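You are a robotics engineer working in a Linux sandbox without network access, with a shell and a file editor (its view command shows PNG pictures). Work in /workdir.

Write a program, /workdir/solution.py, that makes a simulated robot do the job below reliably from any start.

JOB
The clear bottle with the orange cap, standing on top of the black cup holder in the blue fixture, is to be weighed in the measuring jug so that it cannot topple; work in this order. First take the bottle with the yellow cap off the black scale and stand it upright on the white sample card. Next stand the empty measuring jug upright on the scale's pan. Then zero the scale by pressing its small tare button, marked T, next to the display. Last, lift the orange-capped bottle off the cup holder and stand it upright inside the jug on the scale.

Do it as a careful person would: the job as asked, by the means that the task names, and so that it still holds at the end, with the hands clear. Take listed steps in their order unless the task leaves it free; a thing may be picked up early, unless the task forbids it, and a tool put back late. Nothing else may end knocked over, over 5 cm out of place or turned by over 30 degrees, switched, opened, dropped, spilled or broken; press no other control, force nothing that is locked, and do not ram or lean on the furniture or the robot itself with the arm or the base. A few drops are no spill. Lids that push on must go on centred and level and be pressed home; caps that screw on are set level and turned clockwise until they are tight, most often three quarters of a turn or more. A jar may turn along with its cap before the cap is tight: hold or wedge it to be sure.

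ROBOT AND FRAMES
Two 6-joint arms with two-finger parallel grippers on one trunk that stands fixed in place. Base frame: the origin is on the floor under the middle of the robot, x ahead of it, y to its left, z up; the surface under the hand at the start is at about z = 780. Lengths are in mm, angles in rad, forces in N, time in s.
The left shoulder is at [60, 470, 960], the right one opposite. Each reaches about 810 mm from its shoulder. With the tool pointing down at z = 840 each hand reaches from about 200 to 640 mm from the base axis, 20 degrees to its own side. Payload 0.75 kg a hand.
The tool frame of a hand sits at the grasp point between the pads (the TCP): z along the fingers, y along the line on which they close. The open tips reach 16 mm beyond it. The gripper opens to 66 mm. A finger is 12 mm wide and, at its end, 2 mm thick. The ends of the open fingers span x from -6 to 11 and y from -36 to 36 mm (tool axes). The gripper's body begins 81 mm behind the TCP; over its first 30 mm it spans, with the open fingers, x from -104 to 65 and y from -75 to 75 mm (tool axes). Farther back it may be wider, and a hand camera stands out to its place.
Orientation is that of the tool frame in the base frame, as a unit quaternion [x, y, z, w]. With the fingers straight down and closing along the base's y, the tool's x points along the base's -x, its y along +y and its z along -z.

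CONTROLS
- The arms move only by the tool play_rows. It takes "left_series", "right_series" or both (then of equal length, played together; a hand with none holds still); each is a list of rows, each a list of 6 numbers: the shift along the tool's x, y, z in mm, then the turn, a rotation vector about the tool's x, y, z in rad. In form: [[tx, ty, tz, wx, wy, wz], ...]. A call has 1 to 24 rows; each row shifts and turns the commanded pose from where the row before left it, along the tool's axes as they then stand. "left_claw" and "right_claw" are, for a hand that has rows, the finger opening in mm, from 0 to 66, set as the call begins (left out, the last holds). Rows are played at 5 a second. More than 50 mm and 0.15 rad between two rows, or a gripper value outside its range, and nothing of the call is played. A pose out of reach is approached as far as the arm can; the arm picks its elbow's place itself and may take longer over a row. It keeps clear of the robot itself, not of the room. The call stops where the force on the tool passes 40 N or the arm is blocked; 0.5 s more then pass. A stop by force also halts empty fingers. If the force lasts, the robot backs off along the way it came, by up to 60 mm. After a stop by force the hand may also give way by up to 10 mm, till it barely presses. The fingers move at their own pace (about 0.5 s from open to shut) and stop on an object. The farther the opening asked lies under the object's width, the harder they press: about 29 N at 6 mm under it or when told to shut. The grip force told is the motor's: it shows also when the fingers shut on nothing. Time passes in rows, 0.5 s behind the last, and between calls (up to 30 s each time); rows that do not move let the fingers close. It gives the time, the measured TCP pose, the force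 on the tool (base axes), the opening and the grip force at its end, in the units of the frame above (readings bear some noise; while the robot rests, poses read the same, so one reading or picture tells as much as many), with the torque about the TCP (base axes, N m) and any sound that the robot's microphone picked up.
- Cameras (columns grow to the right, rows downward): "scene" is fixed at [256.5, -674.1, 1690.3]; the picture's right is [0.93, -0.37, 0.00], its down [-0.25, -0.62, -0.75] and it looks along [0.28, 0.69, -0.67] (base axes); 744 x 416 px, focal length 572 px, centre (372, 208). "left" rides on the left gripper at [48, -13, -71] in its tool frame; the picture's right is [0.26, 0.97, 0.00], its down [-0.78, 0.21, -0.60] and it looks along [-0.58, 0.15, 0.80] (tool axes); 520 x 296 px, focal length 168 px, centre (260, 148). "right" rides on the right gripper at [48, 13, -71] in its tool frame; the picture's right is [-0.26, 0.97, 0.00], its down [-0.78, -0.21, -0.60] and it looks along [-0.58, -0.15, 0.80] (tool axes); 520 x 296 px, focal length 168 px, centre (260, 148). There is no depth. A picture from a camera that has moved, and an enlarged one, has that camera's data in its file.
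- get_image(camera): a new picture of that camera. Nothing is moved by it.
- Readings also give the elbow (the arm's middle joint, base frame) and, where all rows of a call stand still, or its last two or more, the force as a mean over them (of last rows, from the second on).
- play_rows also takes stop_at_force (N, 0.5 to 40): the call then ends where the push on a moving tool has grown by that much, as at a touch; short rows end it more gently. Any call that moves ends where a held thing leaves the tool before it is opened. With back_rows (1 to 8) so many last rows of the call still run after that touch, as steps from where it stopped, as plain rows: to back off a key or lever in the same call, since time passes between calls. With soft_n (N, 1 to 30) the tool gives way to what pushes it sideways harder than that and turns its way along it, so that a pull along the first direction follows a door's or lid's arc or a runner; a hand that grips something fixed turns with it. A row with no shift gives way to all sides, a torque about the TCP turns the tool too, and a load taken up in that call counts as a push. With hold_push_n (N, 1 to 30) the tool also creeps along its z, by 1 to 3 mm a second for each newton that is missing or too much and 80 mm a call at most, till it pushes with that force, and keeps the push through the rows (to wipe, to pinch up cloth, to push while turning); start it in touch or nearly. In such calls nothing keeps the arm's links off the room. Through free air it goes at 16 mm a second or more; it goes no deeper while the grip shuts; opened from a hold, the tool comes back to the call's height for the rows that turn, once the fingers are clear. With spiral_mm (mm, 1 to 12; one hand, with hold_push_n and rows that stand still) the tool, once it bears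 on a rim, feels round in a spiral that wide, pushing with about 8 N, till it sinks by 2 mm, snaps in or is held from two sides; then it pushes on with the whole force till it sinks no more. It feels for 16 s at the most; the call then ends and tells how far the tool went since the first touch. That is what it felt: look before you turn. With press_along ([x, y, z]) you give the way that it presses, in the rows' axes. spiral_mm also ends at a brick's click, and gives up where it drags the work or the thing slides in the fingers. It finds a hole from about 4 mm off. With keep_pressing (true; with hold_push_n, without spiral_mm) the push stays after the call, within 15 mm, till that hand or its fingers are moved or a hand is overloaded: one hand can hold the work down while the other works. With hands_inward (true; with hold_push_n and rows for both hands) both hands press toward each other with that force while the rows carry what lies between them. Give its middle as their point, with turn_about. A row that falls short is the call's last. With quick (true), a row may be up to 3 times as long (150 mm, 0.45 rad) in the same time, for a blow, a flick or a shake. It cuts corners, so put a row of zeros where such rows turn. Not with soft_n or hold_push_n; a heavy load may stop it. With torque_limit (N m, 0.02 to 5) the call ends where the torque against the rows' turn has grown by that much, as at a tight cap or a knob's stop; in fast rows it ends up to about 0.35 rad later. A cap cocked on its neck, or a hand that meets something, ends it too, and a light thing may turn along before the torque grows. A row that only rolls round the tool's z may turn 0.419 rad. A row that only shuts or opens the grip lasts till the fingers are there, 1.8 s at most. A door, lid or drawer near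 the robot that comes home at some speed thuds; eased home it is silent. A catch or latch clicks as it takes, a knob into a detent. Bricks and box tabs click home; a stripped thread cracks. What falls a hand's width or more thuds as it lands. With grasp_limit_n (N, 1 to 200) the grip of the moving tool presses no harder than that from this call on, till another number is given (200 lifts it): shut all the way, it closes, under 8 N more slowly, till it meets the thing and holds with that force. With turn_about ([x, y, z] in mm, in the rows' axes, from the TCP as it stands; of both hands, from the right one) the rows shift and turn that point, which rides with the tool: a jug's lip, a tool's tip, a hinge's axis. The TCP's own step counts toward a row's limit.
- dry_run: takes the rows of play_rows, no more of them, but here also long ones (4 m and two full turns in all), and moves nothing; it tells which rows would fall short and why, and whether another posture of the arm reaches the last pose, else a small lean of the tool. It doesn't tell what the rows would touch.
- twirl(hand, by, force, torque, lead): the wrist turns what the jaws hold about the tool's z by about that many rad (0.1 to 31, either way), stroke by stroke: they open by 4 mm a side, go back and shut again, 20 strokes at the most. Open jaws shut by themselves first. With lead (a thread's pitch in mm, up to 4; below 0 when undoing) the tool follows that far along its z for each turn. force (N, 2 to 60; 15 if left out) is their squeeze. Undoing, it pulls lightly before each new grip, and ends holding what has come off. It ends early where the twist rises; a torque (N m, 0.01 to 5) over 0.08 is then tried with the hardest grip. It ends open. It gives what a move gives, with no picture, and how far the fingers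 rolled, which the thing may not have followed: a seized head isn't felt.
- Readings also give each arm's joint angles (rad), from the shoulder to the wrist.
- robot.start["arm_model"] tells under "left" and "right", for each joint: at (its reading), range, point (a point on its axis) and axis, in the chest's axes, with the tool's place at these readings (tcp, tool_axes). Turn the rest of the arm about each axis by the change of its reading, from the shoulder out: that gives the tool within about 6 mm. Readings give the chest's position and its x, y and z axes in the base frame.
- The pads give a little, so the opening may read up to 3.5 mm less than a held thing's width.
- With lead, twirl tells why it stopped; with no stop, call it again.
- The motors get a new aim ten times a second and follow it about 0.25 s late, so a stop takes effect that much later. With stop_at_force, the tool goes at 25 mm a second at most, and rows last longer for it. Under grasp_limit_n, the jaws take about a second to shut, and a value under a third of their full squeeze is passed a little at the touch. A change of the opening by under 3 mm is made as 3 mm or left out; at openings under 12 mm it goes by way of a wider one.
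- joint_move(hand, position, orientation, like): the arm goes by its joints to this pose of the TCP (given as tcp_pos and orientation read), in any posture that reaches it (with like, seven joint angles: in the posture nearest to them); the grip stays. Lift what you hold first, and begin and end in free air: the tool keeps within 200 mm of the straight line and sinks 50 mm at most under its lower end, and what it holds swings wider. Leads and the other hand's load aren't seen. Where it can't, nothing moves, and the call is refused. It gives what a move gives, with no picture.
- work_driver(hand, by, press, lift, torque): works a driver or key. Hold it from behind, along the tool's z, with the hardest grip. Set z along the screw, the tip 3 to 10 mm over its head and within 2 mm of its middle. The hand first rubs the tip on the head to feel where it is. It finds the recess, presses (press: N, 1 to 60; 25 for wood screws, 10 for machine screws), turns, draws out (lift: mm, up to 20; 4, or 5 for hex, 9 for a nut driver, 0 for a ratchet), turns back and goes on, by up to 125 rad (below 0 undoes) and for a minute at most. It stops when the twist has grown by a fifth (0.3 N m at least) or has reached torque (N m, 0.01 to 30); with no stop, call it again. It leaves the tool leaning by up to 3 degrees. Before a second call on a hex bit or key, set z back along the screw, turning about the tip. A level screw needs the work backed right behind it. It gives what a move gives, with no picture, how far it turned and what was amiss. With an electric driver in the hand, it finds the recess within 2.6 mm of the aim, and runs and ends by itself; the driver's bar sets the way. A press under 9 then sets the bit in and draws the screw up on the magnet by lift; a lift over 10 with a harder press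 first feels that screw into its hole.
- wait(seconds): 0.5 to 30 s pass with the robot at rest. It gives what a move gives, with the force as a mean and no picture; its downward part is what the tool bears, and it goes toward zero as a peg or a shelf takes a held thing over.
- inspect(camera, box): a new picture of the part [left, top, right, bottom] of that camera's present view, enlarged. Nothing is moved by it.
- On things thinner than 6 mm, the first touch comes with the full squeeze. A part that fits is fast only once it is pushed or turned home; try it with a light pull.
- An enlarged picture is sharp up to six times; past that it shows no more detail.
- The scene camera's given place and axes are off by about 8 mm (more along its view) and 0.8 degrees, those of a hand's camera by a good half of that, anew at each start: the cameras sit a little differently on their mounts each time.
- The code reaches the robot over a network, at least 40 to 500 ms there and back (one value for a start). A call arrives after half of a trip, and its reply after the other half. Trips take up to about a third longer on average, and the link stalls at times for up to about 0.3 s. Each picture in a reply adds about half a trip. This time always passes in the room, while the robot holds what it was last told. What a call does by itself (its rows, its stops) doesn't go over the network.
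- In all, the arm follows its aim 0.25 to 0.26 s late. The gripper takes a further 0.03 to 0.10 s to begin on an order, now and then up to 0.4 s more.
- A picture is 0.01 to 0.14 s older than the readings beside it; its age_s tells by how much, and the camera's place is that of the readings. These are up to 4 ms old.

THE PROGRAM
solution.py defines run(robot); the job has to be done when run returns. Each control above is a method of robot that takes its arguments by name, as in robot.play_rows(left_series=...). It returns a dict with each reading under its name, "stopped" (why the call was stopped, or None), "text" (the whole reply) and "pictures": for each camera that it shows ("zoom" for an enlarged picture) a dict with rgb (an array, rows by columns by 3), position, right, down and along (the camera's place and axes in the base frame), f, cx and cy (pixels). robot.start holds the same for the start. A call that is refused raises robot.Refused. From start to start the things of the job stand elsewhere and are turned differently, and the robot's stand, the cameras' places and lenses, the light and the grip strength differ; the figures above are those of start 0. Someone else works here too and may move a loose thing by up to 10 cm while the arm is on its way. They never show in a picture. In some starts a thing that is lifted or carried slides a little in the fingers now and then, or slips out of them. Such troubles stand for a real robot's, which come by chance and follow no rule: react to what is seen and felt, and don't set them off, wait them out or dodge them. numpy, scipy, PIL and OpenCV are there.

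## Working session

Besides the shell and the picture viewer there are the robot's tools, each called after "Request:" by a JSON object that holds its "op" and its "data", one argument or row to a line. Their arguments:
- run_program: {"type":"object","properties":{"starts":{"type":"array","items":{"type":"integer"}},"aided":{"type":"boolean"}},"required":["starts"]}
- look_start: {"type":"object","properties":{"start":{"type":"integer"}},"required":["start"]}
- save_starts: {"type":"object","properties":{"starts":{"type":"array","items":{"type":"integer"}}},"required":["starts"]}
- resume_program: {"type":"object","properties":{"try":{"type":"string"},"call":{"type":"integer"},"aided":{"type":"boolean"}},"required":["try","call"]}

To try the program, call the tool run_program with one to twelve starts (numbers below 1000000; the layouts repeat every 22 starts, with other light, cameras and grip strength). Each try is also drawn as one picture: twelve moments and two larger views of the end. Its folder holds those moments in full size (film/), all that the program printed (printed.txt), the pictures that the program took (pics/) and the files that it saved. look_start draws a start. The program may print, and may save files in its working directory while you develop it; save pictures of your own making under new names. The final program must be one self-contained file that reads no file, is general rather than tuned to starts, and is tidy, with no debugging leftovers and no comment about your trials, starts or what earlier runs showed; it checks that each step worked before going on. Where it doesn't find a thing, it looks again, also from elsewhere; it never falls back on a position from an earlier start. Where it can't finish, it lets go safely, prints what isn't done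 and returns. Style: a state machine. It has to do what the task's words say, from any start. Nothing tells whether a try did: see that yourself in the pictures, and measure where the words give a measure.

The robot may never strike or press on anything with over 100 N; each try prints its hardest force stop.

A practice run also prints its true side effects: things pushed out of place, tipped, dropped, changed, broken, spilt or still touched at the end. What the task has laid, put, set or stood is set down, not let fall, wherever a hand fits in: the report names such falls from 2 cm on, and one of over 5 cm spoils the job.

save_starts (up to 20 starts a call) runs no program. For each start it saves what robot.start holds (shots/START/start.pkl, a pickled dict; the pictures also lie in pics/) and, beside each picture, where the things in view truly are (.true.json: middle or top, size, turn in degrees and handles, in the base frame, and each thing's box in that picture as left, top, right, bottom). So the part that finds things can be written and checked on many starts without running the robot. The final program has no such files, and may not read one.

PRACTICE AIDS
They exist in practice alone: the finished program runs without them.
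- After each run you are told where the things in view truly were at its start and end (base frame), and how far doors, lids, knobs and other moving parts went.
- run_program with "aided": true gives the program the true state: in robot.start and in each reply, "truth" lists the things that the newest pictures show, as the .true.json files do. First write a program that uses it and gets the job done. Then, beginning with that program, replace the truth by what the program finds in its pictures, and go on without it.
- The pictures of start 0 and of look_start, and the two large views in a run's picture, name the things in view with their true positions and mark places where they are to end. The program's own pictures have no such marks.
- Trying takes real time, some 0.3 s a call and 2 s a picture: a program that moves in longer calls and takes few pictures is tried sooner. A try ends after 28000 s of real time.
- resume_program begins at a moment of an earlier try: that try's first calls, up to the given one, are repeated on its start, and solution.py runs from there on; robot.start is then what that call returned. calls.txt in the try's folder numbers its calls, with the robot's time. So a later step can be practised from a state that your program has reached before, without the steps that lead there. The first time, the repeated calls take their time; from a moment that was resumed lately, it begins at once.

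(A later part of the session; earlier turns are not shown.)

Request:
{"op": "run_program", "data": {
  "starts": [21,17,20],
  "aided": true
}}

```text
start 21: the program ran to its end; ended at 297 s after 210 calls; force stops 0; side effects: none; picture: runs/015_start21/film.png
truly, at the start (base frame, mm): spare bottle with the yellow cap middle [398.0, -23.0, 893.0], turned -90.0 degrees; test card top [569.0, 169.0, 782.0], turned -165.0 degrees; measuring jug middle [360.0, 305.0, 852.0], turned -27.0 degrees; bench scale pan top [398.0, -23.0, 798.0], turned -90.0 degrees; bench scale tare button middle [294.0, -78.0, 799.0], slid to -0.0 (shut 0.0, open 2.0); plastic bottle middle [767.0, -274.0, 1111.0], turned -121.0 degrees; jug top [347.0, 312.0, 784.0], turned -27.0 degrees; bottle cap middle [650.0, 667.0, 1000.0], turned -60.0 degrees; hex key middle [520.0, -510.0, 782.0], turned -70.0 degrees
truly, at the end (base frame, mm): spare bottle with the yellow cap middle [566.0, 167.0, 878.0], turned -65.0 degrees; test card top [569.0, 169.0, 782.0], turned -165.0 degrees; measuring jug middle [407.0, -35.0, 870.0], turned -51.0 degrees; bench scale tare button middle [294.0, -78.0, 799.0], slid to -0.0 (shut 0.0, open 2.0); plastic bottle middle [399.0, -24.0, 897.0], turned -85.0 degrees; bottle cap middle [650.0, 667.0, 1000.0], turned -60.0 degrees
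truly, parts that move: bench scale tare button slides from 0 (shut) to 2 (open) mm: -0 at the start, -0 to 1.8 on the way, -0 at the end; clamp lever turns from 0 (shut) to 75 (open) degrees: 0 at the start, 0 to 0 on the way, 0 at the end; black star knob turns from 0 (shut) to 270 (open) degrees: 0 at the start, 0 to 0 on the way, 0 at the end; brass thumb screw turns from 0 (shut) to 360 (open) degrees: 0 at the start, 0 to 0 on the way, 0 at the end; front probe tip slides from 0 (shut) to 4 (open) mm: 3.2 at the start, 3.2 to 3.4 on the way, 3.4 at the end; front hold-down finger turns from 0 (shut) to 80 (open) degrees: 0 at the start, 0 to 0 on the way, 0 at the end
The job is done.

start 17: the program ran to its end; ended at 346 s after 232 calls; force stops 0; side effects: none; picture: runs/015_start17/film.png
truly, at the start (base frame, mm): spare bottle with the yellow cap middle [398.0, -312.0, 893.0], turned -90.0 degrees; test card top [571.0, 70.0, 782.0], turned 114.0 degrees; measuring jug middle [287.0, -54.0, 852.0], turned -177.0 degrees; bench scale pan top [398.0, -312.0, 798.0], turned -90.0 degrees; bench scale tare button middle [294.0, -367.0, 799.0], slid to -0.0 (shut 0.0, open 2.0); plastic bottle middle [768.0, -314.0, 1111.0], turned 102.0 degrees; jug top [302.0, -53.0, 784.0], turned -177.0 degrees; bottle cap middle [398.0, -312.0, 983.0], turned -90.0 degrees; bottle cap middle [650.0, 378.0, 1000.0], turned -60.0 degrees; sample bottle two middle [610.0, 498.0, 875.0], turned -98.0 degrees
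truly, at the end (base frame, mm): spare bottle with the yellow cap middle [570.0, 74.0, 878.0], turned -68.0 degrees; test card top [571.0, 70.0, 782.0], turned 114.0 degrees; measuring jug middle [388.0, -300.0, 870.0], turned 139.0 degrees; bench scale pan top [398.0, -312.0, 798.0], turned -90.0 degrees; bench scale tare button middle [294.0, -367.0, 799.0], slid to -0.0 (shut 0.0, open 2.0); plastic bottle middle [405.0, -307.0, 897.0], turned 114.0 degrees; jug top [399.0, -309.0, 802.0], turned 139.0 degrees; bottle cap middle [405.0, -307.0, 987.0], turned 114.0 degrees; hex key middle [520.0, -510.0, 782.0], turned -70.0 degrees; bench scale middle [380.0, -312.0, 789.0], turned -90.0 degrees; spanner middle [505.0, -720.0, 784.0], turned -96.0 degrees
truly, parts that move: bench scale tare button slides from 0 (shut) to 2 (open) mm: -0 at the start, -0 to 2 on the way, -0 at the end; front hold-down finger turns from 0 (shut) to 80 (open) degrees: 0 at the start, 0 to 0 on the way, 0 at the end; clamp lever turns from 0 (shut) to 75 (open) degrees: 0 at the start, 0 to 0 on the way, 0 at the end; black star knob turns from 0 (shut) to 270 (open) degrees: 0 at the start, 0 to 0 on the way, 0 at the end; brass thumb screw turns from 0 (shut) to 360 (open) degrees: 0 at the start, 0 to 0 on the way, 0 at the end; front probe tip slides from 0 (shut) to 4 (open) mm: 3.2 at the start, 3.2 to 3.2 on the way, 3.2 at the end; rear hold-down finger turns from 0 (shut) to 80 (open) degrees: -0 at the start, -0 to -0 on the way, -0 at the end
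The job is done.

start 20: the program ran to its end; ended at 480 s after 277 calls; force stops 0; side effects: none; picture: runs/015_start20/film.png
truly, at the start (base frame, mm): spare bottle with the yellow cap middle [311.0, -180.0, 893.0], turned -90.0 degrees; test card top [657.0, 111.0, 782.0], turned -11.0 degrees; measuring jug middle [351.0, 148.0, 852.0], turned -139.0 degrees; bench scale pan top [311.0, -180.0, 798.0], turned -90.0 degrees; plastic bottle middle [775.0, -351.0, 1111.0], turned 41.0 degrees; jug top [362.0, 158.0, 784.0], turned -139.0 degrees; bottle cap middle [563.0, 510.0, 1000.0], turned -60.0 degrees; bottle cap middle [311.0, -180.0, 983.0], turned -90.0 degrees; tall bottle middle [563.0, 510.0, 893.0], turned -60.0 degrees; clamp lever middle [624.0, -345.0, 954.0], turned to 0.0 degrees (shut 0.0, open 75.0); sample bottle two middle [523.0, 630.0, 875.0], turned -98.0 degrees; front hold-down finger middle [696.0, -370.0, 1019.0], turned to 0.0 degrees (shut 0.0, open 80.0); black star knob middle [669.0, -326.0, 960.0], turned to 0.0 degrees (shut 0.0, open 270.0); hex key middle [520.0, -560.0, 782.0], turned -70.0 degrees
truly, at the end (base frame, mm): spare bottle with the yellow cap middle [654.0, 116.0, 878.0], turned -52.0 degrees; measuring jug middle [302.0, -174.0, 870.0], turned 124.0 degrees; plastic bottle middle [311.0, -189.0, 897.0], turned 80.0 degrees; bottle cap middle [311.0, -189.0, 987.0], turned 80.0 degrees; hex key middle [520.0, -560.0, 782.0], turned -70.0 degrees; clamp lever middle [624.0, -345.0, 954.0], turned to 0.0 degrees (shut 0.0, open 75.0)
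truly, parts that move: clamp lever turns from 0 (shut) to 75 (open) degrees: 0 at the start, 0 to 0 on the way, 0 at the end; front hold-down finger turns from 0 (shut) to 80 (open) degrees: 0 at the start, 0 to 0 on the way, 0 at the end; black star knob turns from 0 (shut) to 270 (open) degrees: 0 at the start, 0 to 0 on the way, 0 at the end; bench scale tare button slides from 0 (shut) to 2 (open) mm: -0 at the start, -0 to 1.9 on the way, -0 at the end; brass thumb screw turns from 0 (shut) to 360 (open) degrees: 0 at the start, 0 to 0 on the way, 0 at the end; front probe tip slides from 0 (shut) to 4 (open) mm: 3.3 at the start, 3.3 to 3.4 on the way, 3.4 at the end; rear hold-down finger turns from 0 (shut) to 80 (open) degrees: -0 at the start, -0 to -0 on the way, -0 at the end
Setback in tare: it found no way there; nothing moved
Setback in tare: it found no way there; nothing moved
The job is done.
```

```bash
cd /workdir; python3 w/rep.py 015 | cut -c1-700
```

```text
015_start17 Y4 J1 O8 apY@36 pk ca pd apJ@89 pk MOVED J in pick_up [63, -11, 0, 3, 0] apJ@102 pk ca pd tare@138 <click> apO@165 pk ca pd review@228 "The job is done." t345 n232 cpu55 Fmax29
015_start20 Y8 J6 O3 apY@35 pk ca pd apJ@79 pk ca pd tare@128 "Setback in tare: it found no way there; nothing moved" recover@148 tare@155 "Setback in tare: it found no way there; nothing moved" recover@170 tare@177 <click> apO@203 pk ca pd review@272 "The job is done." t478 n277 cpu58 Fmax33
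015_start21 Y2 J1 O1 apY@36 pk ca pd apJ@76 pk ca pd tare@117 <click> apO@144 pk ca pd review@206 "The job is done." t296 n210 cpu45 Fmax29
```

```bash
cd /workdir && awk '/== approach J/{f=1} /== carry J/{exit} f{print}' runs/015_start17/log.txt | cut -c1-140 | grep -v -E '^    (new|err|at)' | head -24; echo; awk '/== tare/{f=1} /== recover/{exit} f{print}' runs/015_start20/log.txt | cut -c1-140| grep -v -E '^    (new|err|at)'; grep -A12 'tare - t=.* call=177' runs/015_start20/log.txt | grep -E 'glide|touch'; sed -n '88,103p' runs/015_start17/calls.txt | tr '\n' ';'
```

```text
== approach J t=116 call=89 cpu=29 
   glide r [355.0, -158.0, 1120.0] p70 t0 miss [-1.2 -5.1  8.5] w 66.0 c 93 q3 2.16 F 22
   jump r [316.0, -124.0, 1120.0] p0 t-30 miss [-174.3 -223.9 -202.7]
   glide r [326.0, -111.0, 1001.0] p0 t-30 miss [-0.2 -2.2 -0.9] w 66.0 c 96 q3 1.37 F 6
  look right c 98 seen CJYO Ss-0.90/1.0 Cs-1.72/1.0 Sh-1.33/0.6 Ch+1.48/1.0 Jh+0.90/0.5 Yh+1.30/1.0
== pick_up J t=133 call=98 cpu=32 
      truth J [350.0, -65.0, 852.0, -174.0, 0.0, 780.0] 
   glide r [326.0, -108.0, 946.0] p0 t-30 miss [1.7 0.8 0.4] w 66.0 c 99 q3 1.46 F 7
    put J [364.  -66.4 925.2 187.5]
  look None c 101 seen J Js+2.11/1.0 Jz+1.38/1.0
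   glide r [328.0, -111.0, 1001.0] p0 t-30 miss [-1.2  2.9 -2. ] w 66.0 c 102 q3 1.34 F 8
== approach J t=142 call=102 cpu=34 
   glide r [317.0, -125.0, 1120.0] p0 t-30 miss [-0.5 -1.1  0.8] w 66.0 c 104 q3 0.98 F 8
   jump r [357.0, -159.0, 1120.0] p0 t-15 miss [-4.3 -4.1 -7.5]
   glide r [398.0, -117.0, 1001.0] p0 t-15 miss [0.2 0.3 0.4] w 66.0 c 106 q3 1.08 F 5
  look right c 108 seen SJYO Cs-1.72/1.0 Sh-0.67/0.5 Ch-1.15/1.0 Jh+0.85/0.5 Yh+1.47/1.0
== pick_up J t=151 call=108 cpu=37 
   glide r [397.0, -113.0, 946.0] p0 t-15 miss [ 1.   0.3 -0.2] w 66.0 c 110 q3 1.21 F 6
  look None c 111 seen J 
   glide r [397.0, -113.0, 924.0] p0 t-15 miss [-1.3  0.9 -1. ] w 66.0 c 112 q3 1.27 F 6
   glide r [397.0, -113.0, 912.0] p0 t-15 miss [-0.4 -0.1 -0.1] w 66.0 c 113 q3 1.29 F 5
      truth J [352.0, -63.0, 853.0, -176.0, 0.0, 780.0] 
   claw 0.0 3.2 miss [-0.2  0.1 -1. ]

== tare - t=222 call=128 cpu=36 
   glide l [190.0, 60.0, 1120.0] p42 t-15 miss [-1.6  2.4  6.3] w 65.5 c 132 q3 1.75 F 18
   jump l [278.0, 571.0, 1120.0] p0 t0 miss [-0.9 -0.3  2.1]
   jump r [224.0, -215.0, 1120.0] p24 t0 miss [ 0.1 -0.8  1.1]
   glide r [211.0, -234.0, 886.0] p24 t0 miss [ 1.4 -0.3  2.1] w 66.0 c 136 q3 2.58 F 12
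  look right c 139 seen SCJYO Ss+1.49/1.0 Sz+1.26/1.0 Sh+1.28/0.9 Ch-0.86/0.0 Jh-0.79/0.0 Yh-0.26/0.0
   claw 0.0 0.0 miss [ 1.4 -2.  -0.4]
   glide r [211.0, -233.0, 844.0] p24 t0 miss [-1.4  0.6  0.3] w 0.0 c 141 q3 2.63 F 9
   glide r [211.0, -233.0, 828.0] p24 t0 miss [-1.4  0.6 -0.5] w 0.0 c 142 q3 2.64 F 9
   glide r [211.0, -233.0, 828.0] p24 t0 miss [-0.2  0.5  0.9] w 0.0 c 143 q3 2.65 F 14
PRINT Setback in tare: it found no way there; nothing moved
   glide r [210.0, -233.0, 886.0] p24 t-75 miss [-0.8 -0.3 -1.2] w 66.0 c 181 q3 2.33 F 13
   glide r [211.0, -233.0, 844.0] p24 t-75 miss [-1.5  0.9 -0.7] w 0.0 c 186 q3 2.38 F 8
   glide r [211.0, -233.0, 828.0] p24 t-75 miss [-0.7 -0.7 -0.2] w 0.0 c 187 q3 2.39 F 8
   touch r [211.0, -233.0, 818.0] p24 t-75 miss [-0.4 -0.3 -0.2] w 0.0 c 192 F 9
88 117.1 s inspect;89 117.5 s get_image;90 120.3 s joint_move;91 121.5 s joint_move;92 122.9 s joint_move;93 123.9 s joint_move;94 126.7 s joint_move;95 130.7 s play_rows;96 133.2 s play_rows;97 133.3 s get_image;98 134.4 s get_image;99 138.6 s play_rows;100 138.7 s get_image;101 139.5 s inspect;102 142.2 s play_rows;103 144.8 s play_rows;
```

```bash
cd /workdir; ls; ls src w runs; wc -l src/*
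```

```text
pics
runs
shots
solution.py
src
start0
w
runs:
003_start23
004_start23
004_start3
005_start12
005_start19
005_start23
005_start3
005_start6
005_start9
006_start23
006_start3
007_start0
007_start13
007_start7
007_start8
010_start0
011_start1
011_start10
011_start11
011_start2
011_start4
011_start5
012_start10
012_start14
012_start15
012_start17
012_start2
012_start20
012_start21
012_start5
013_start21
014_start17
015_start17
015_start20
015_start21

src:
00_head.py
10_vision.py
15_things.py
20_kinematics.py
30_world.py
40_arm.py
50_eyes.py
60_plan.py
70_job.py

w:
a.png
b.png
build.sh
camerr.py
cams.pkl
col.py
col2.py
crops.pkl
dev.py
exp_head.py
fing.pkl
fing.py
fing2.py
fingfit.pkl
fiterr.py
fix.py
hook.py
lib0.py
m0.png
m1.png
m2.png
mont.py
plat.py
pnp.py
rect.py
rep.py
shape.py
shape2.py
summ.py
t1.py
t2.py
t3.py
t3_0.pkl
t3_1.pkl
t3r.py
t3v.py
t4.py
t5.py
zcrops.pkl
   82 src/00_head.py
  178 src/10_vision.py
  120 src/15_things.py
   49 src/20_kinematics.py
  126 src/30_world.py
  179 src/40_arm.py
  185 src/50_eyes.py
  285 src/60_plan.py
  373 src/70_job.py
 1577 total
```

```bash
cd /workdir; cat src/00_head.py src/20_kinematics.py src/30_world.py src/40_arm.py
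```

```text
"""Weigh the orange-capped bottle in the measuring jug.

A state machine clears the scale, stands the jug on it, tares it and stands the bottle in the jug.
Things are found by fitting their outlines to pictures. All sightings together are also used
to work out how far the cameras and the arms truly lie from their readings.
Lengths are in mm and angles in rad, in the base frame unless said otherwise.
"""
import copy
import itertools
from collections import Counter, namedtuple
from enum import Enum, auto

import cv2
import numpy as np
from scipy.ndimage import maximum_filter
from scipy.optimize import approx_fprime
from scipy.spatial.transform import Rotation

# The things. A bottle is placed by the middle of its cap, the jug by the middle of its rim
# (its yaw points to the handle), the scale by its display (its yaw points to the pan).
TABLE_Z = 780.0
CARD_Z = TABLE_Z + 2.0
PAN_Z = TABLE_Z + 18.0
HOLDER_Z = TABLE_Z + 236.0
BOTTLE_RADIUS = 36.5
CAP_RADIUS, CAP_HEIGHT, CAP_ABOVE_FOOT = 20.6, 21.0, 183.5
JUG_HEIGHT, JUG_RIM_RADIUS, JUG_FOOT_RADIUS, JUG_FLOOR = 145.2, 58.7, 50.2, 4.0
CARD_SIZE = (127.4, 76.4)
SCALE_SIZE, SCALE_MIDDLE, DISPLAY_SIZE = (218.5, 167.3), 86.5, (24.5, 60.5)
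PAN_ON_SCALE = np.array([104.0, 0.0, 0.0])
BUTTON_ON_SCALE = np.array([0.0, -54.7, 2.5])
WORK_AREA = ((170.0, 860.0), (-620.0, 620.0))
CLEAR_AREA = ((270.0, 620.0), (-350.0, 340.0))

UP = np.array([0.0, 0.0, 1.0])
deg = np.radians


class Setback(Exception):
    """A step did not work; the state machine decides what to do about it."""


def turn_x(angle):
    c, s = np.cos(angle), np.sin(angle)
    return np.array([[1, 0, 0], [0, c, -s], [0, s, c]])


def turn_y(angle):
    c, s = np.cos(angle), np.sin(angle)
    return np.array([[c, 0, s], [0, 1, 0], [-s, 0, c]])


def turn_z(angle):
    c, s = np.cos(angle), np.sin(angle)
    return np.array([[c, -s, 0], [s, c, 0], [0, 0, 1]])


def turn_by(vector):
    return Rotation.from_rotvec(vector).as_matrix()


def wrap(angle):
    return (angle + np.pi) % (2 * np.pi) - np.pi


def level(angle):
    return np.array([np.cos(angle), np.sin(angle), 0.0])


def bearing(vector):
    return np.arctan2(vector[1], vector[0])


def apart(a, b):
    """The distance between two points as seen from above."""
    return float(np.hypot(a[0] - b[0], a[1] - b[1]))


def unit(vector):
    return vector / np.linalg.norm(vector)




# -------------------------------------------------------------------------------- kinematics

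SIDES = ("left", "right")
SHOULDER = {"left": np.array([60.0, 470.0, 960.0]), "right": np.array([60.0, -470.0, 960.0])}
JOINT_SIGNS = {"left": np.array([-1, 1, 1, -1, 1, -1]), "right": np.ones(6)}
UPPER_ARM, FOREARM, HAND, ELBOW_OFFSET = 305.9, 300.0, 199.7, 0.196
JOINT_RANGE = np.array([[-2.6, -1.7, 0.48, -1.9, -1.7, -2.75], [2.6, 1.15, 2.9, 1.9, 2.1, 2.75]])

Posture = namedtuple("Posture", "elbow wrist tcp axes")


class Stance(namedtuple("Stance", "tcp pitch turn bank", defaults=(0.0, 0.0))):
    """A true pose of a hand. The fingers lean by pitch from straight down towards the heading,
    which is the direction from the shoulder plus turn, and by bank to the left of it."""

    def shifted(self, by):
        return self._replace(tcp=self.tcp + by)

    def towards(self, other, share):
        return Stance(*(a + share * (b - a) for a, b in zip(self, other)))

    def distance(self, other):
        turning = max(abs(a - b) for a, b in zip(self[1:], other[1:]))
        return max(np.linalg.norm(other.tcp - self.tcp), 200 * turning)


def forward(side, joints):
    waist = turn_z(joints[0])
    fore = waist @ turn_y(joints[1] + joints[2])
    axes = fore @ turn_z(joints[3]) @ turn_y(joints[4]) @ turn_z(joints[5])
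    elbow = SHOULDER[side] + UPPER_ARM * (waist @ turn_y(joints[1] + ELBOW_OFFSET))[:, 2]
    wrist = elbow + FOREARM * fore[:, 2]
    return Posture(elbow, wrist, wrist + HAND * axes[:, 2], axes)


def inverse(side, tcp, axes):
    """The joint angles for a pose. The forearm rolls only if the fingers leave the arm's plane."""
    wrist = tcp - HAND * axes[:, 2] - SHOULDER[side]
    cosine = (wrist @ wrist - UPPER_ARM ** 2 - FOREARM ** 2) / (2 * UPPER_ARM * FOREARM)
    bend = np.arccos(np.clip(cosine, -1, 1))
    lean = (np.arctan2(np.hypot(wrist[0], wrist[1]), wrist[2])
            - np.arctan2(FOREARM * np.sin(bend), UPPER_ARM + FOREARM * np.cos(bend)))
    rest = (turn_z(bearing(wrist)) @ turn_y(lean + bend)).T @ axes
    roll = bearing(rest[:, 2]) if abs(rest[1, 2]) > 1e-6 else 0.0
    rest = turn_z(roll).T @ rest
    return np.array([bearing(wrist), lean - ELBOW_OFFSET, bend + ELBOW_OFFSET, roll,
                     np.arctan2(rest[0, 2], rest[2, 2]), np.arctan2(rest[1, 0], rest[1, 1])])


# ------------------------------------------------------------------- what is known of the room

# A camera as the readings give it: "scene" in the base frame, that of a hand in its tool frame.
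Camera = namedtuple("Camera", "name joints place axes")
Sighting = namedtuple("Sighting", "camera spot local weights")

# What may be off, and by how much as a rule: the scene camera's axes and place,
# and for each arm its place, its joint angles and the axes of its camera.
ARM_DOUBT = [5.0] * 3 + [0.012] * 3 + [0.04] * 3 + [0.005] * 3
DOUBT = np.array([0.009] * 3 + [6.0, 6.0, 10.0] + ARM_DOUBT + ARM_DOUBT)
ERRORS_OF = {"scene": slice(0, 6), "left": slice(6, 18), "right": slice(18, 30)}


class World:
    """Where the things are, and how far the cameras and arms lie from their readings.

    Each stay of a thing in one place is a spot. Spots and errors are fitted to all sightings.
    """

    def __init__(self):
        self.errors = np.zeros(len(DOUBT))
        self.spots, self.heights, self.sightings = np.zeros((0, 3)), [], []
        self.spot_of, self.yaw_of = {}, {}

    def __contains__(self, kind):
        return kind in self.spot_of

    def __getitem__(self, kind):
        if kind not in self:
            raise Setback(f"{kind.name} has not been found")
        return np.append(self.spots[self.spot_of[kind]], self.yaw_of[kind])

    def put(self, kind, pose):
        """Begin a new stay of a thing, of which only the height is taken as sure."""
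        self.spot_of[kind], self.yaw_of[kind] = len(self.spots), pose[3]
        self.spots = np.vstack([self.spots, pose[:3]])
        self.heights.append(pose[2])

    def forget(self, kind):
        self.spot_of.pop(kind, None)

    def seen_by(self, name, kind=None):
        """How often a camera has seen anything, or a thing in its present place."""
        return sum(sighting.camera.name == name and (kind is None or sighting.spot == self.spot_of[kind])
                   for sighting in self.sightings)

    def pan(self):
        return in_frame(PAN_ON_SCALE, self[SCALE])

    def ground(self, point):
        """The height of what lies under a point."""
        for kind, size, middle, z in ((SCALE, SCALE_SIZE, SCALE_MIDDLE, PAN_Z),
                                      (CARD, CARD_SIZE, 0, CARD_Z)):
            if kind in self:
                local = (point[:3] - self[kind][:3]) @ turn_z(self[kind][3]) - (middle, 0, 0)
                if (np.abs(local[:2]) < np.divide(size, 2)).all():
                    return z
        return TABLE_Z

    def posture(self, side, joints, errors=None):
        """Where an arm truly is when its joints read so."""
        own = (self.errors if errors is None else errors)[ERRORS_OF[side]]
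        *points, axes = forward(side, joints + own[3:9])
        return Posture(*(point + own[:3] for point in points), axes)

    def heading(self, side, stance):
        return bearing(stance.tcp - self.errors[ERRORS_OF[side]][:3] - SHOULDER[side]) + stance.turn

    def axes(self, side, stance):
        return turn_z(self.heading(side, stance)) @ turn_x(stance.bank) @ turn_y(np.pi - stance.pitch)

    def joints(self, side, stance):
        """What an arm's joints read when it truly has this stance, or None if it can't."""
        own = self.errors[ERRORS_OF[side]]
        joints = inverse(side, stance.tcp - own[:3], self.axes(side, stance))
        straight_and_rolled = abs(joints[4]) < 0.35 and abs(joints[3]) > 1e-3
        if straight_and_rolled or (joints < JOINT_RANGE[0]).any() or (joints > JOINT_RANGE[1]).any():
            return None
        return joints - own[3:9]

    def locate(self, camera, errors=None):
        """The true place and axes of a camera."""
        own = (self.errors if errors is None else errors)[ERRORS_OF[camera.name]]
        if camera.name == "scene":
            return camera.place + camera.axes @ own[3:], camera.axes @ turn_by(own[:3])
        posture = self.posture(camera.name, camera.joints, errors)
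        axes = posture.axes @ turn_by(own[9:])
        return posture.tcp + axes @ camera.place, axes @ camera.axes

    def sight(self, kind, camera, view, pose):
        """Note that a view shows a thing at this pose."""
        local = view.local(pose[:3])
        distance, pixel = np.linalg.norm(local), 1 / view.pixels_per_mm(pose[:3])
        sideways = np.hypot(0.7, 0.5 * pixel + (0 if camera.name == "scene" else 0.003 * distance))
        lengthways = 1 + distance * (0.012 + 0.7 * pixel / kind.fine.size)
        along = local / distance
        across = unit(np.cross(along, (0, 1, 0)))
        weights = np.array([across / sideways, np.cross(along, across) / sideways, along / lengthways])
        self.sightings.append(Sighting(camera, self.spot_of[kind], local, weights))

    def misfits(self, state):
        """How far the sightings, the errors and the heights lie from what is to be expected."""
        errors, spots = state[:len(DOUBT)] * DOUBT, state[len(DOUBT):].reshape(-1, 3)
        rows, last = [], None
        for camera, spot, local, weights in self.sightings:
            if camera is not last:
                last, (place, axes) = camera, self.locate(camera, errors)
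            rows.append(weights @ ((spots[spot] - place) @ axes - local))
        return np.concatenate([*rows, state[:len(DOUBT)], (spots[:, 2] - self.heights) / 0.7,
                               (spots - self.spots)[:, :2].ravel() / 200])

    def solve(self):
        """Gauss-Newton steps that trust a sighting the less, the worse it agrees with the rest."""
        state = np.concatenate([self.errors / DOUBT, self.spots.ravel()])
        count = 3 * len(self.sightings)
        for _ in range(2):
            misfits, slopes = self.misfits(state), approx_fprime(state, self.misfits, 1e-4)
            trust = np.ones(len(misfits))
            for _ in range(8):
                step = np.linalg.solve(slopes.T * trust @ slopes, -slopes.T @ (trust * misfits))
                left = (misfits + slopes @ step)[:count].reshape(-1, 3)
                trust[:count] = np.repeat(1 / (1 + (left ** 2).sum(1) / 9), 3)
            state = state + step
        self.errors, self.spots = state[:len(DOUBT)] * DOUBT, state[len(DOUBT):].reshape(-1, 3)


# ------------------------------------------------------------------------------------ motion

OPEN, SHUT = 66.0, 0.0
PAD = np.array([2.5, 0.0, 0.0])
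# How far the soft joints come to rest from their aim after turning backwards and forwards.
USUAL_LAG = np.array([[0.004, 0.028, 0.017, 0.002, 0.010, 0.002],
                      [-0.003, 0.002, -0.002, -0.002, -0.003, -0.004]])
LEARNING_JOINTS = np.array([1, 1, 1, 0, 1, 0])
# With the elbow straighter than this, the friction of shoulder and elbow reads as a hard push
# on the tool if they turn against each other.
STRETCHED = 1.2


def eased(length, pace):
    """The shares of a way that are reached row by row, starting and ending softly."""
    count = int(length / pace) + 2
    return (1 - np.cos(np.arange(1, count + 1) * np.pi / count)) / 2


class Arm:
    """Moves one arm to true stances, aiming off by what its joints are found to lag."""

    def __init__(self, robot, world, side):
        self.robot, self.world, self.side = robot, world, side
        self.lag, self.direction = USUAL_LAG.copy(), np.zeros(6)
        self.read(robot.start)
        self.stance, self.goal, self.aim = None, self.joints, self.joints

    def read(self, reply):
        self.joints = np.delete(reply[self.side + "_joint angles"], 2) * JOINT_SIGNS[self.side]
        self.width = reply[self.side + "_grip_width"]
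        self.clicked = "click" in str(reply.get("heard"))

    def check(self, reply):
        """Take in a reply and raise a setback if its call was cut short."""
        self.read(reply)
        if reply["stopped"] or any("out of reach" in key for key in reply):
            self.aim, self.direction = self.joints, np.zeros(6)
            self.stance = self.stance and self.stance._replace(tcp=self.tcp())
            raise Setback(f"the {self.side} arm was stopped: {reply['stopped'] or 'out of reach'}")

    def tcp(self):
        return self.world.posture(self.side, self.joints).tcp

    def miss(self):
        return self.tcp() - self.stance.tcp

    def joints_for(self, stance):
        joints = self.world.joints(self.side, stance)
        if joints is None:
            raise Setback(f"the {self.side} hand does not reach")
        return joints

    def aims_for(self, goals):
        """The aims that bring the joints to these goals, one after the other."""
        self.goal, aims = self.joints, []
        for goal in goals:
            change = goal - self.goal
            self.direction = np.where(np.abs(change) > 0.0015, np.sign(change), self.direction)
            sinking = 2 * change[1] + change[2]
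            if goal[2] < STRETCHED and abs(sinking) > 0.0015:
                self.direction[1:3] = np.sign(sinking)
            self.goal = np.where(change * self.direction > 0, goal, self.goal)
            aims.append(self.goal - self.lag.mean(0) - self.direction * np.diff(self.lag.T)[:, 0] / 2)
        return aims

    def learn(self):
        error = np.clip(self.joints - self.goal, -0.02, 0.02) * LEARNING_JOINTS
        self.lag += error * [self.direction < 0, self.direction > 0]
        self.lag = np.clip(self.lag, USUAL_LAG - 0.04, USUAL_LAG + 0.04)

    def play(self, aims, claw=None):
        """Play the rows that lead the commanded pose through these aims."""
        steps = [self.aim]
        for aim in aims:
            pieces = int(np.abs(aim - steps[-1]) @ (19, 19, 13, 8, 8, 8)) + 1
            steps += list(np.linspace(steps[-1], aim, pieces + 1)[1:])
        poses = [forward(self.side, step) for step in steps]
        rows = [[*map(float, (b.tcp - a.tcp) @ a.axes),
                 *map(float, Rotation.from_matrix(a.axes.T @ b.axes).as_rotvec())]
                for a, b in zip(poses, poses[1:])]
        grip = {} if claw is None else {self.side + "_claw": float(claw)}
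        for first in range(0, len(rows), 24):
            series = {self.side + "_series": rows[first:first + 24]}
            reply = self.robot.play_rows(**series, **grip)
            self.aim = steps[min(first + 24, len(rows))]
            self.check(reply)

    def swing(self, aim):
        """Turn the joints straight to an aim."""
        pose = forward(self.side, aim)
        reply = self.robot.joint_move(
            hand=self.side, position=pose.tcp.tolist(),
            orientation=Rotation.from_matrix(pose.axes).as_quat().tolist(),
            like=np.insert(aim * JOINT_SIGNS[self.side], 2, 0.0).tolist())
        self.aim = aim
        self.check(reply)

    def follow(self, goals):
        """Lead the joints through goals: by rows, except where the wrist is too straight for them."""
        aims = self.aims_for(goals)
        bends = [aim[4] for aim in (self.aim, *aims)]
        if min(bends) > 0.12 or max(bends) < -0.12:
            self.play(aims)
        else:
            for aim in aims[::-3][::-1]:
                self.swing(aim)

    def jump(self, stance):
        """Go by the joints, through free air, to a stance."""
        self.swing(self.aims_for([self.joints_for(stance)])[0])
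        self.stance = stance

    def stairs(self, stance):
        """The corners of a way that rises and sinks in turn, so that the shoulder and the elbow
        never turn against each other."""
        first = self.joints[1:3]
        change = self.joints_for(stance)[1:3] - first
        against = min(change.max(), -change.min())
        corners, count = [], int(against / 0.12) + 1
        for step in range(count if against > 0.003 else 0):
            for share, turned in ((0.5, np.minimum(change, 0)), (1, change)):
                on_line = self.stance.towards(stance, (step + share) / count)
                joints = self.joints_for(on_line)
                wanted = np.r_[joints[0], first + (step * change + turned) / count, joints[3:]]
                corners.append(on_line.shifted(forward(self.side, wanted).wrist
                                               - forward(self.side, joints).wrist))
        return corners or [stance]

    def glide(self, stance, pace=20.0, learning=True):
        """Go to a stance at about `pace` mm a row: straight, but by stairs at a long reach."""
        way = [self.stance.towards(stance, share)
               for share in eased(self.stance.distance(stance), pace)]
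        goals = [self.joints_for(each) for each in way]
        for stretched, part in itertools.groupby(range(len(way)), lambda k: goals[k][2] < STRETCHED):
            part = list(part)
            for end in self.stairs(way[part[-1]]) if stretched else [way[part[-1]]]:
                shares = eased(self.stance.distance(end), pace)[:, None]
                self.follow(self.joints + shares * (self.joints_for(end) - self.joints)
                            if stretched else [goals[k] for k in part])
                self.stance = end
                if learning:
                    self.learn()

    def settle(self, stance, pace=20.0, within=2.0):
        """Go to a stance and correct until the hand is truly there."""
        for _ in range(4):
            self.glide(stance, pace)
            if np.linalg.norm(self.miss()) < within:
                return
        if np.linalg.norm(self.miss()) > within + 5:
            raise Setback(f"something holds the {self.side} hand back")

    def touch_down(self, depth, step, till_click=False):
        """Sink in short steps until the hand no longer follows."""
        trailing = min(self.miss()[2], 2.0)
        for _ in range(int(depth / step)):
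            before, lower = self.tcp()[2], self.stance.shifted(-step * UP)
            self.follow([self.joints_for(lower)])
            self.stance = lower
            stuck = before - self.tcp()[2] < 0.4 * step and self.miss()[2] > trailing + 5
            if stuck or till_click and self.clicked:
                return
        raise Setback(f"the {self.side} hand met nothing on its way down")

    def relax(self):
        """Stop pressing on anything, and stay."""
        self.direction, self.stance = np.zeros(6), self.stance._replace(tcp=self.tcp())
        self.follow([self.joints])

    def claw(self, opening):
        self.play([self.aim] * 3, opening)

    def loosen(self):
        """Open the fingers so gently that what they held stays at rest."""
        for opening in (self.width + 2, self.width + 7, OPEN):
            self.claw(min(opening, OPEN))
```

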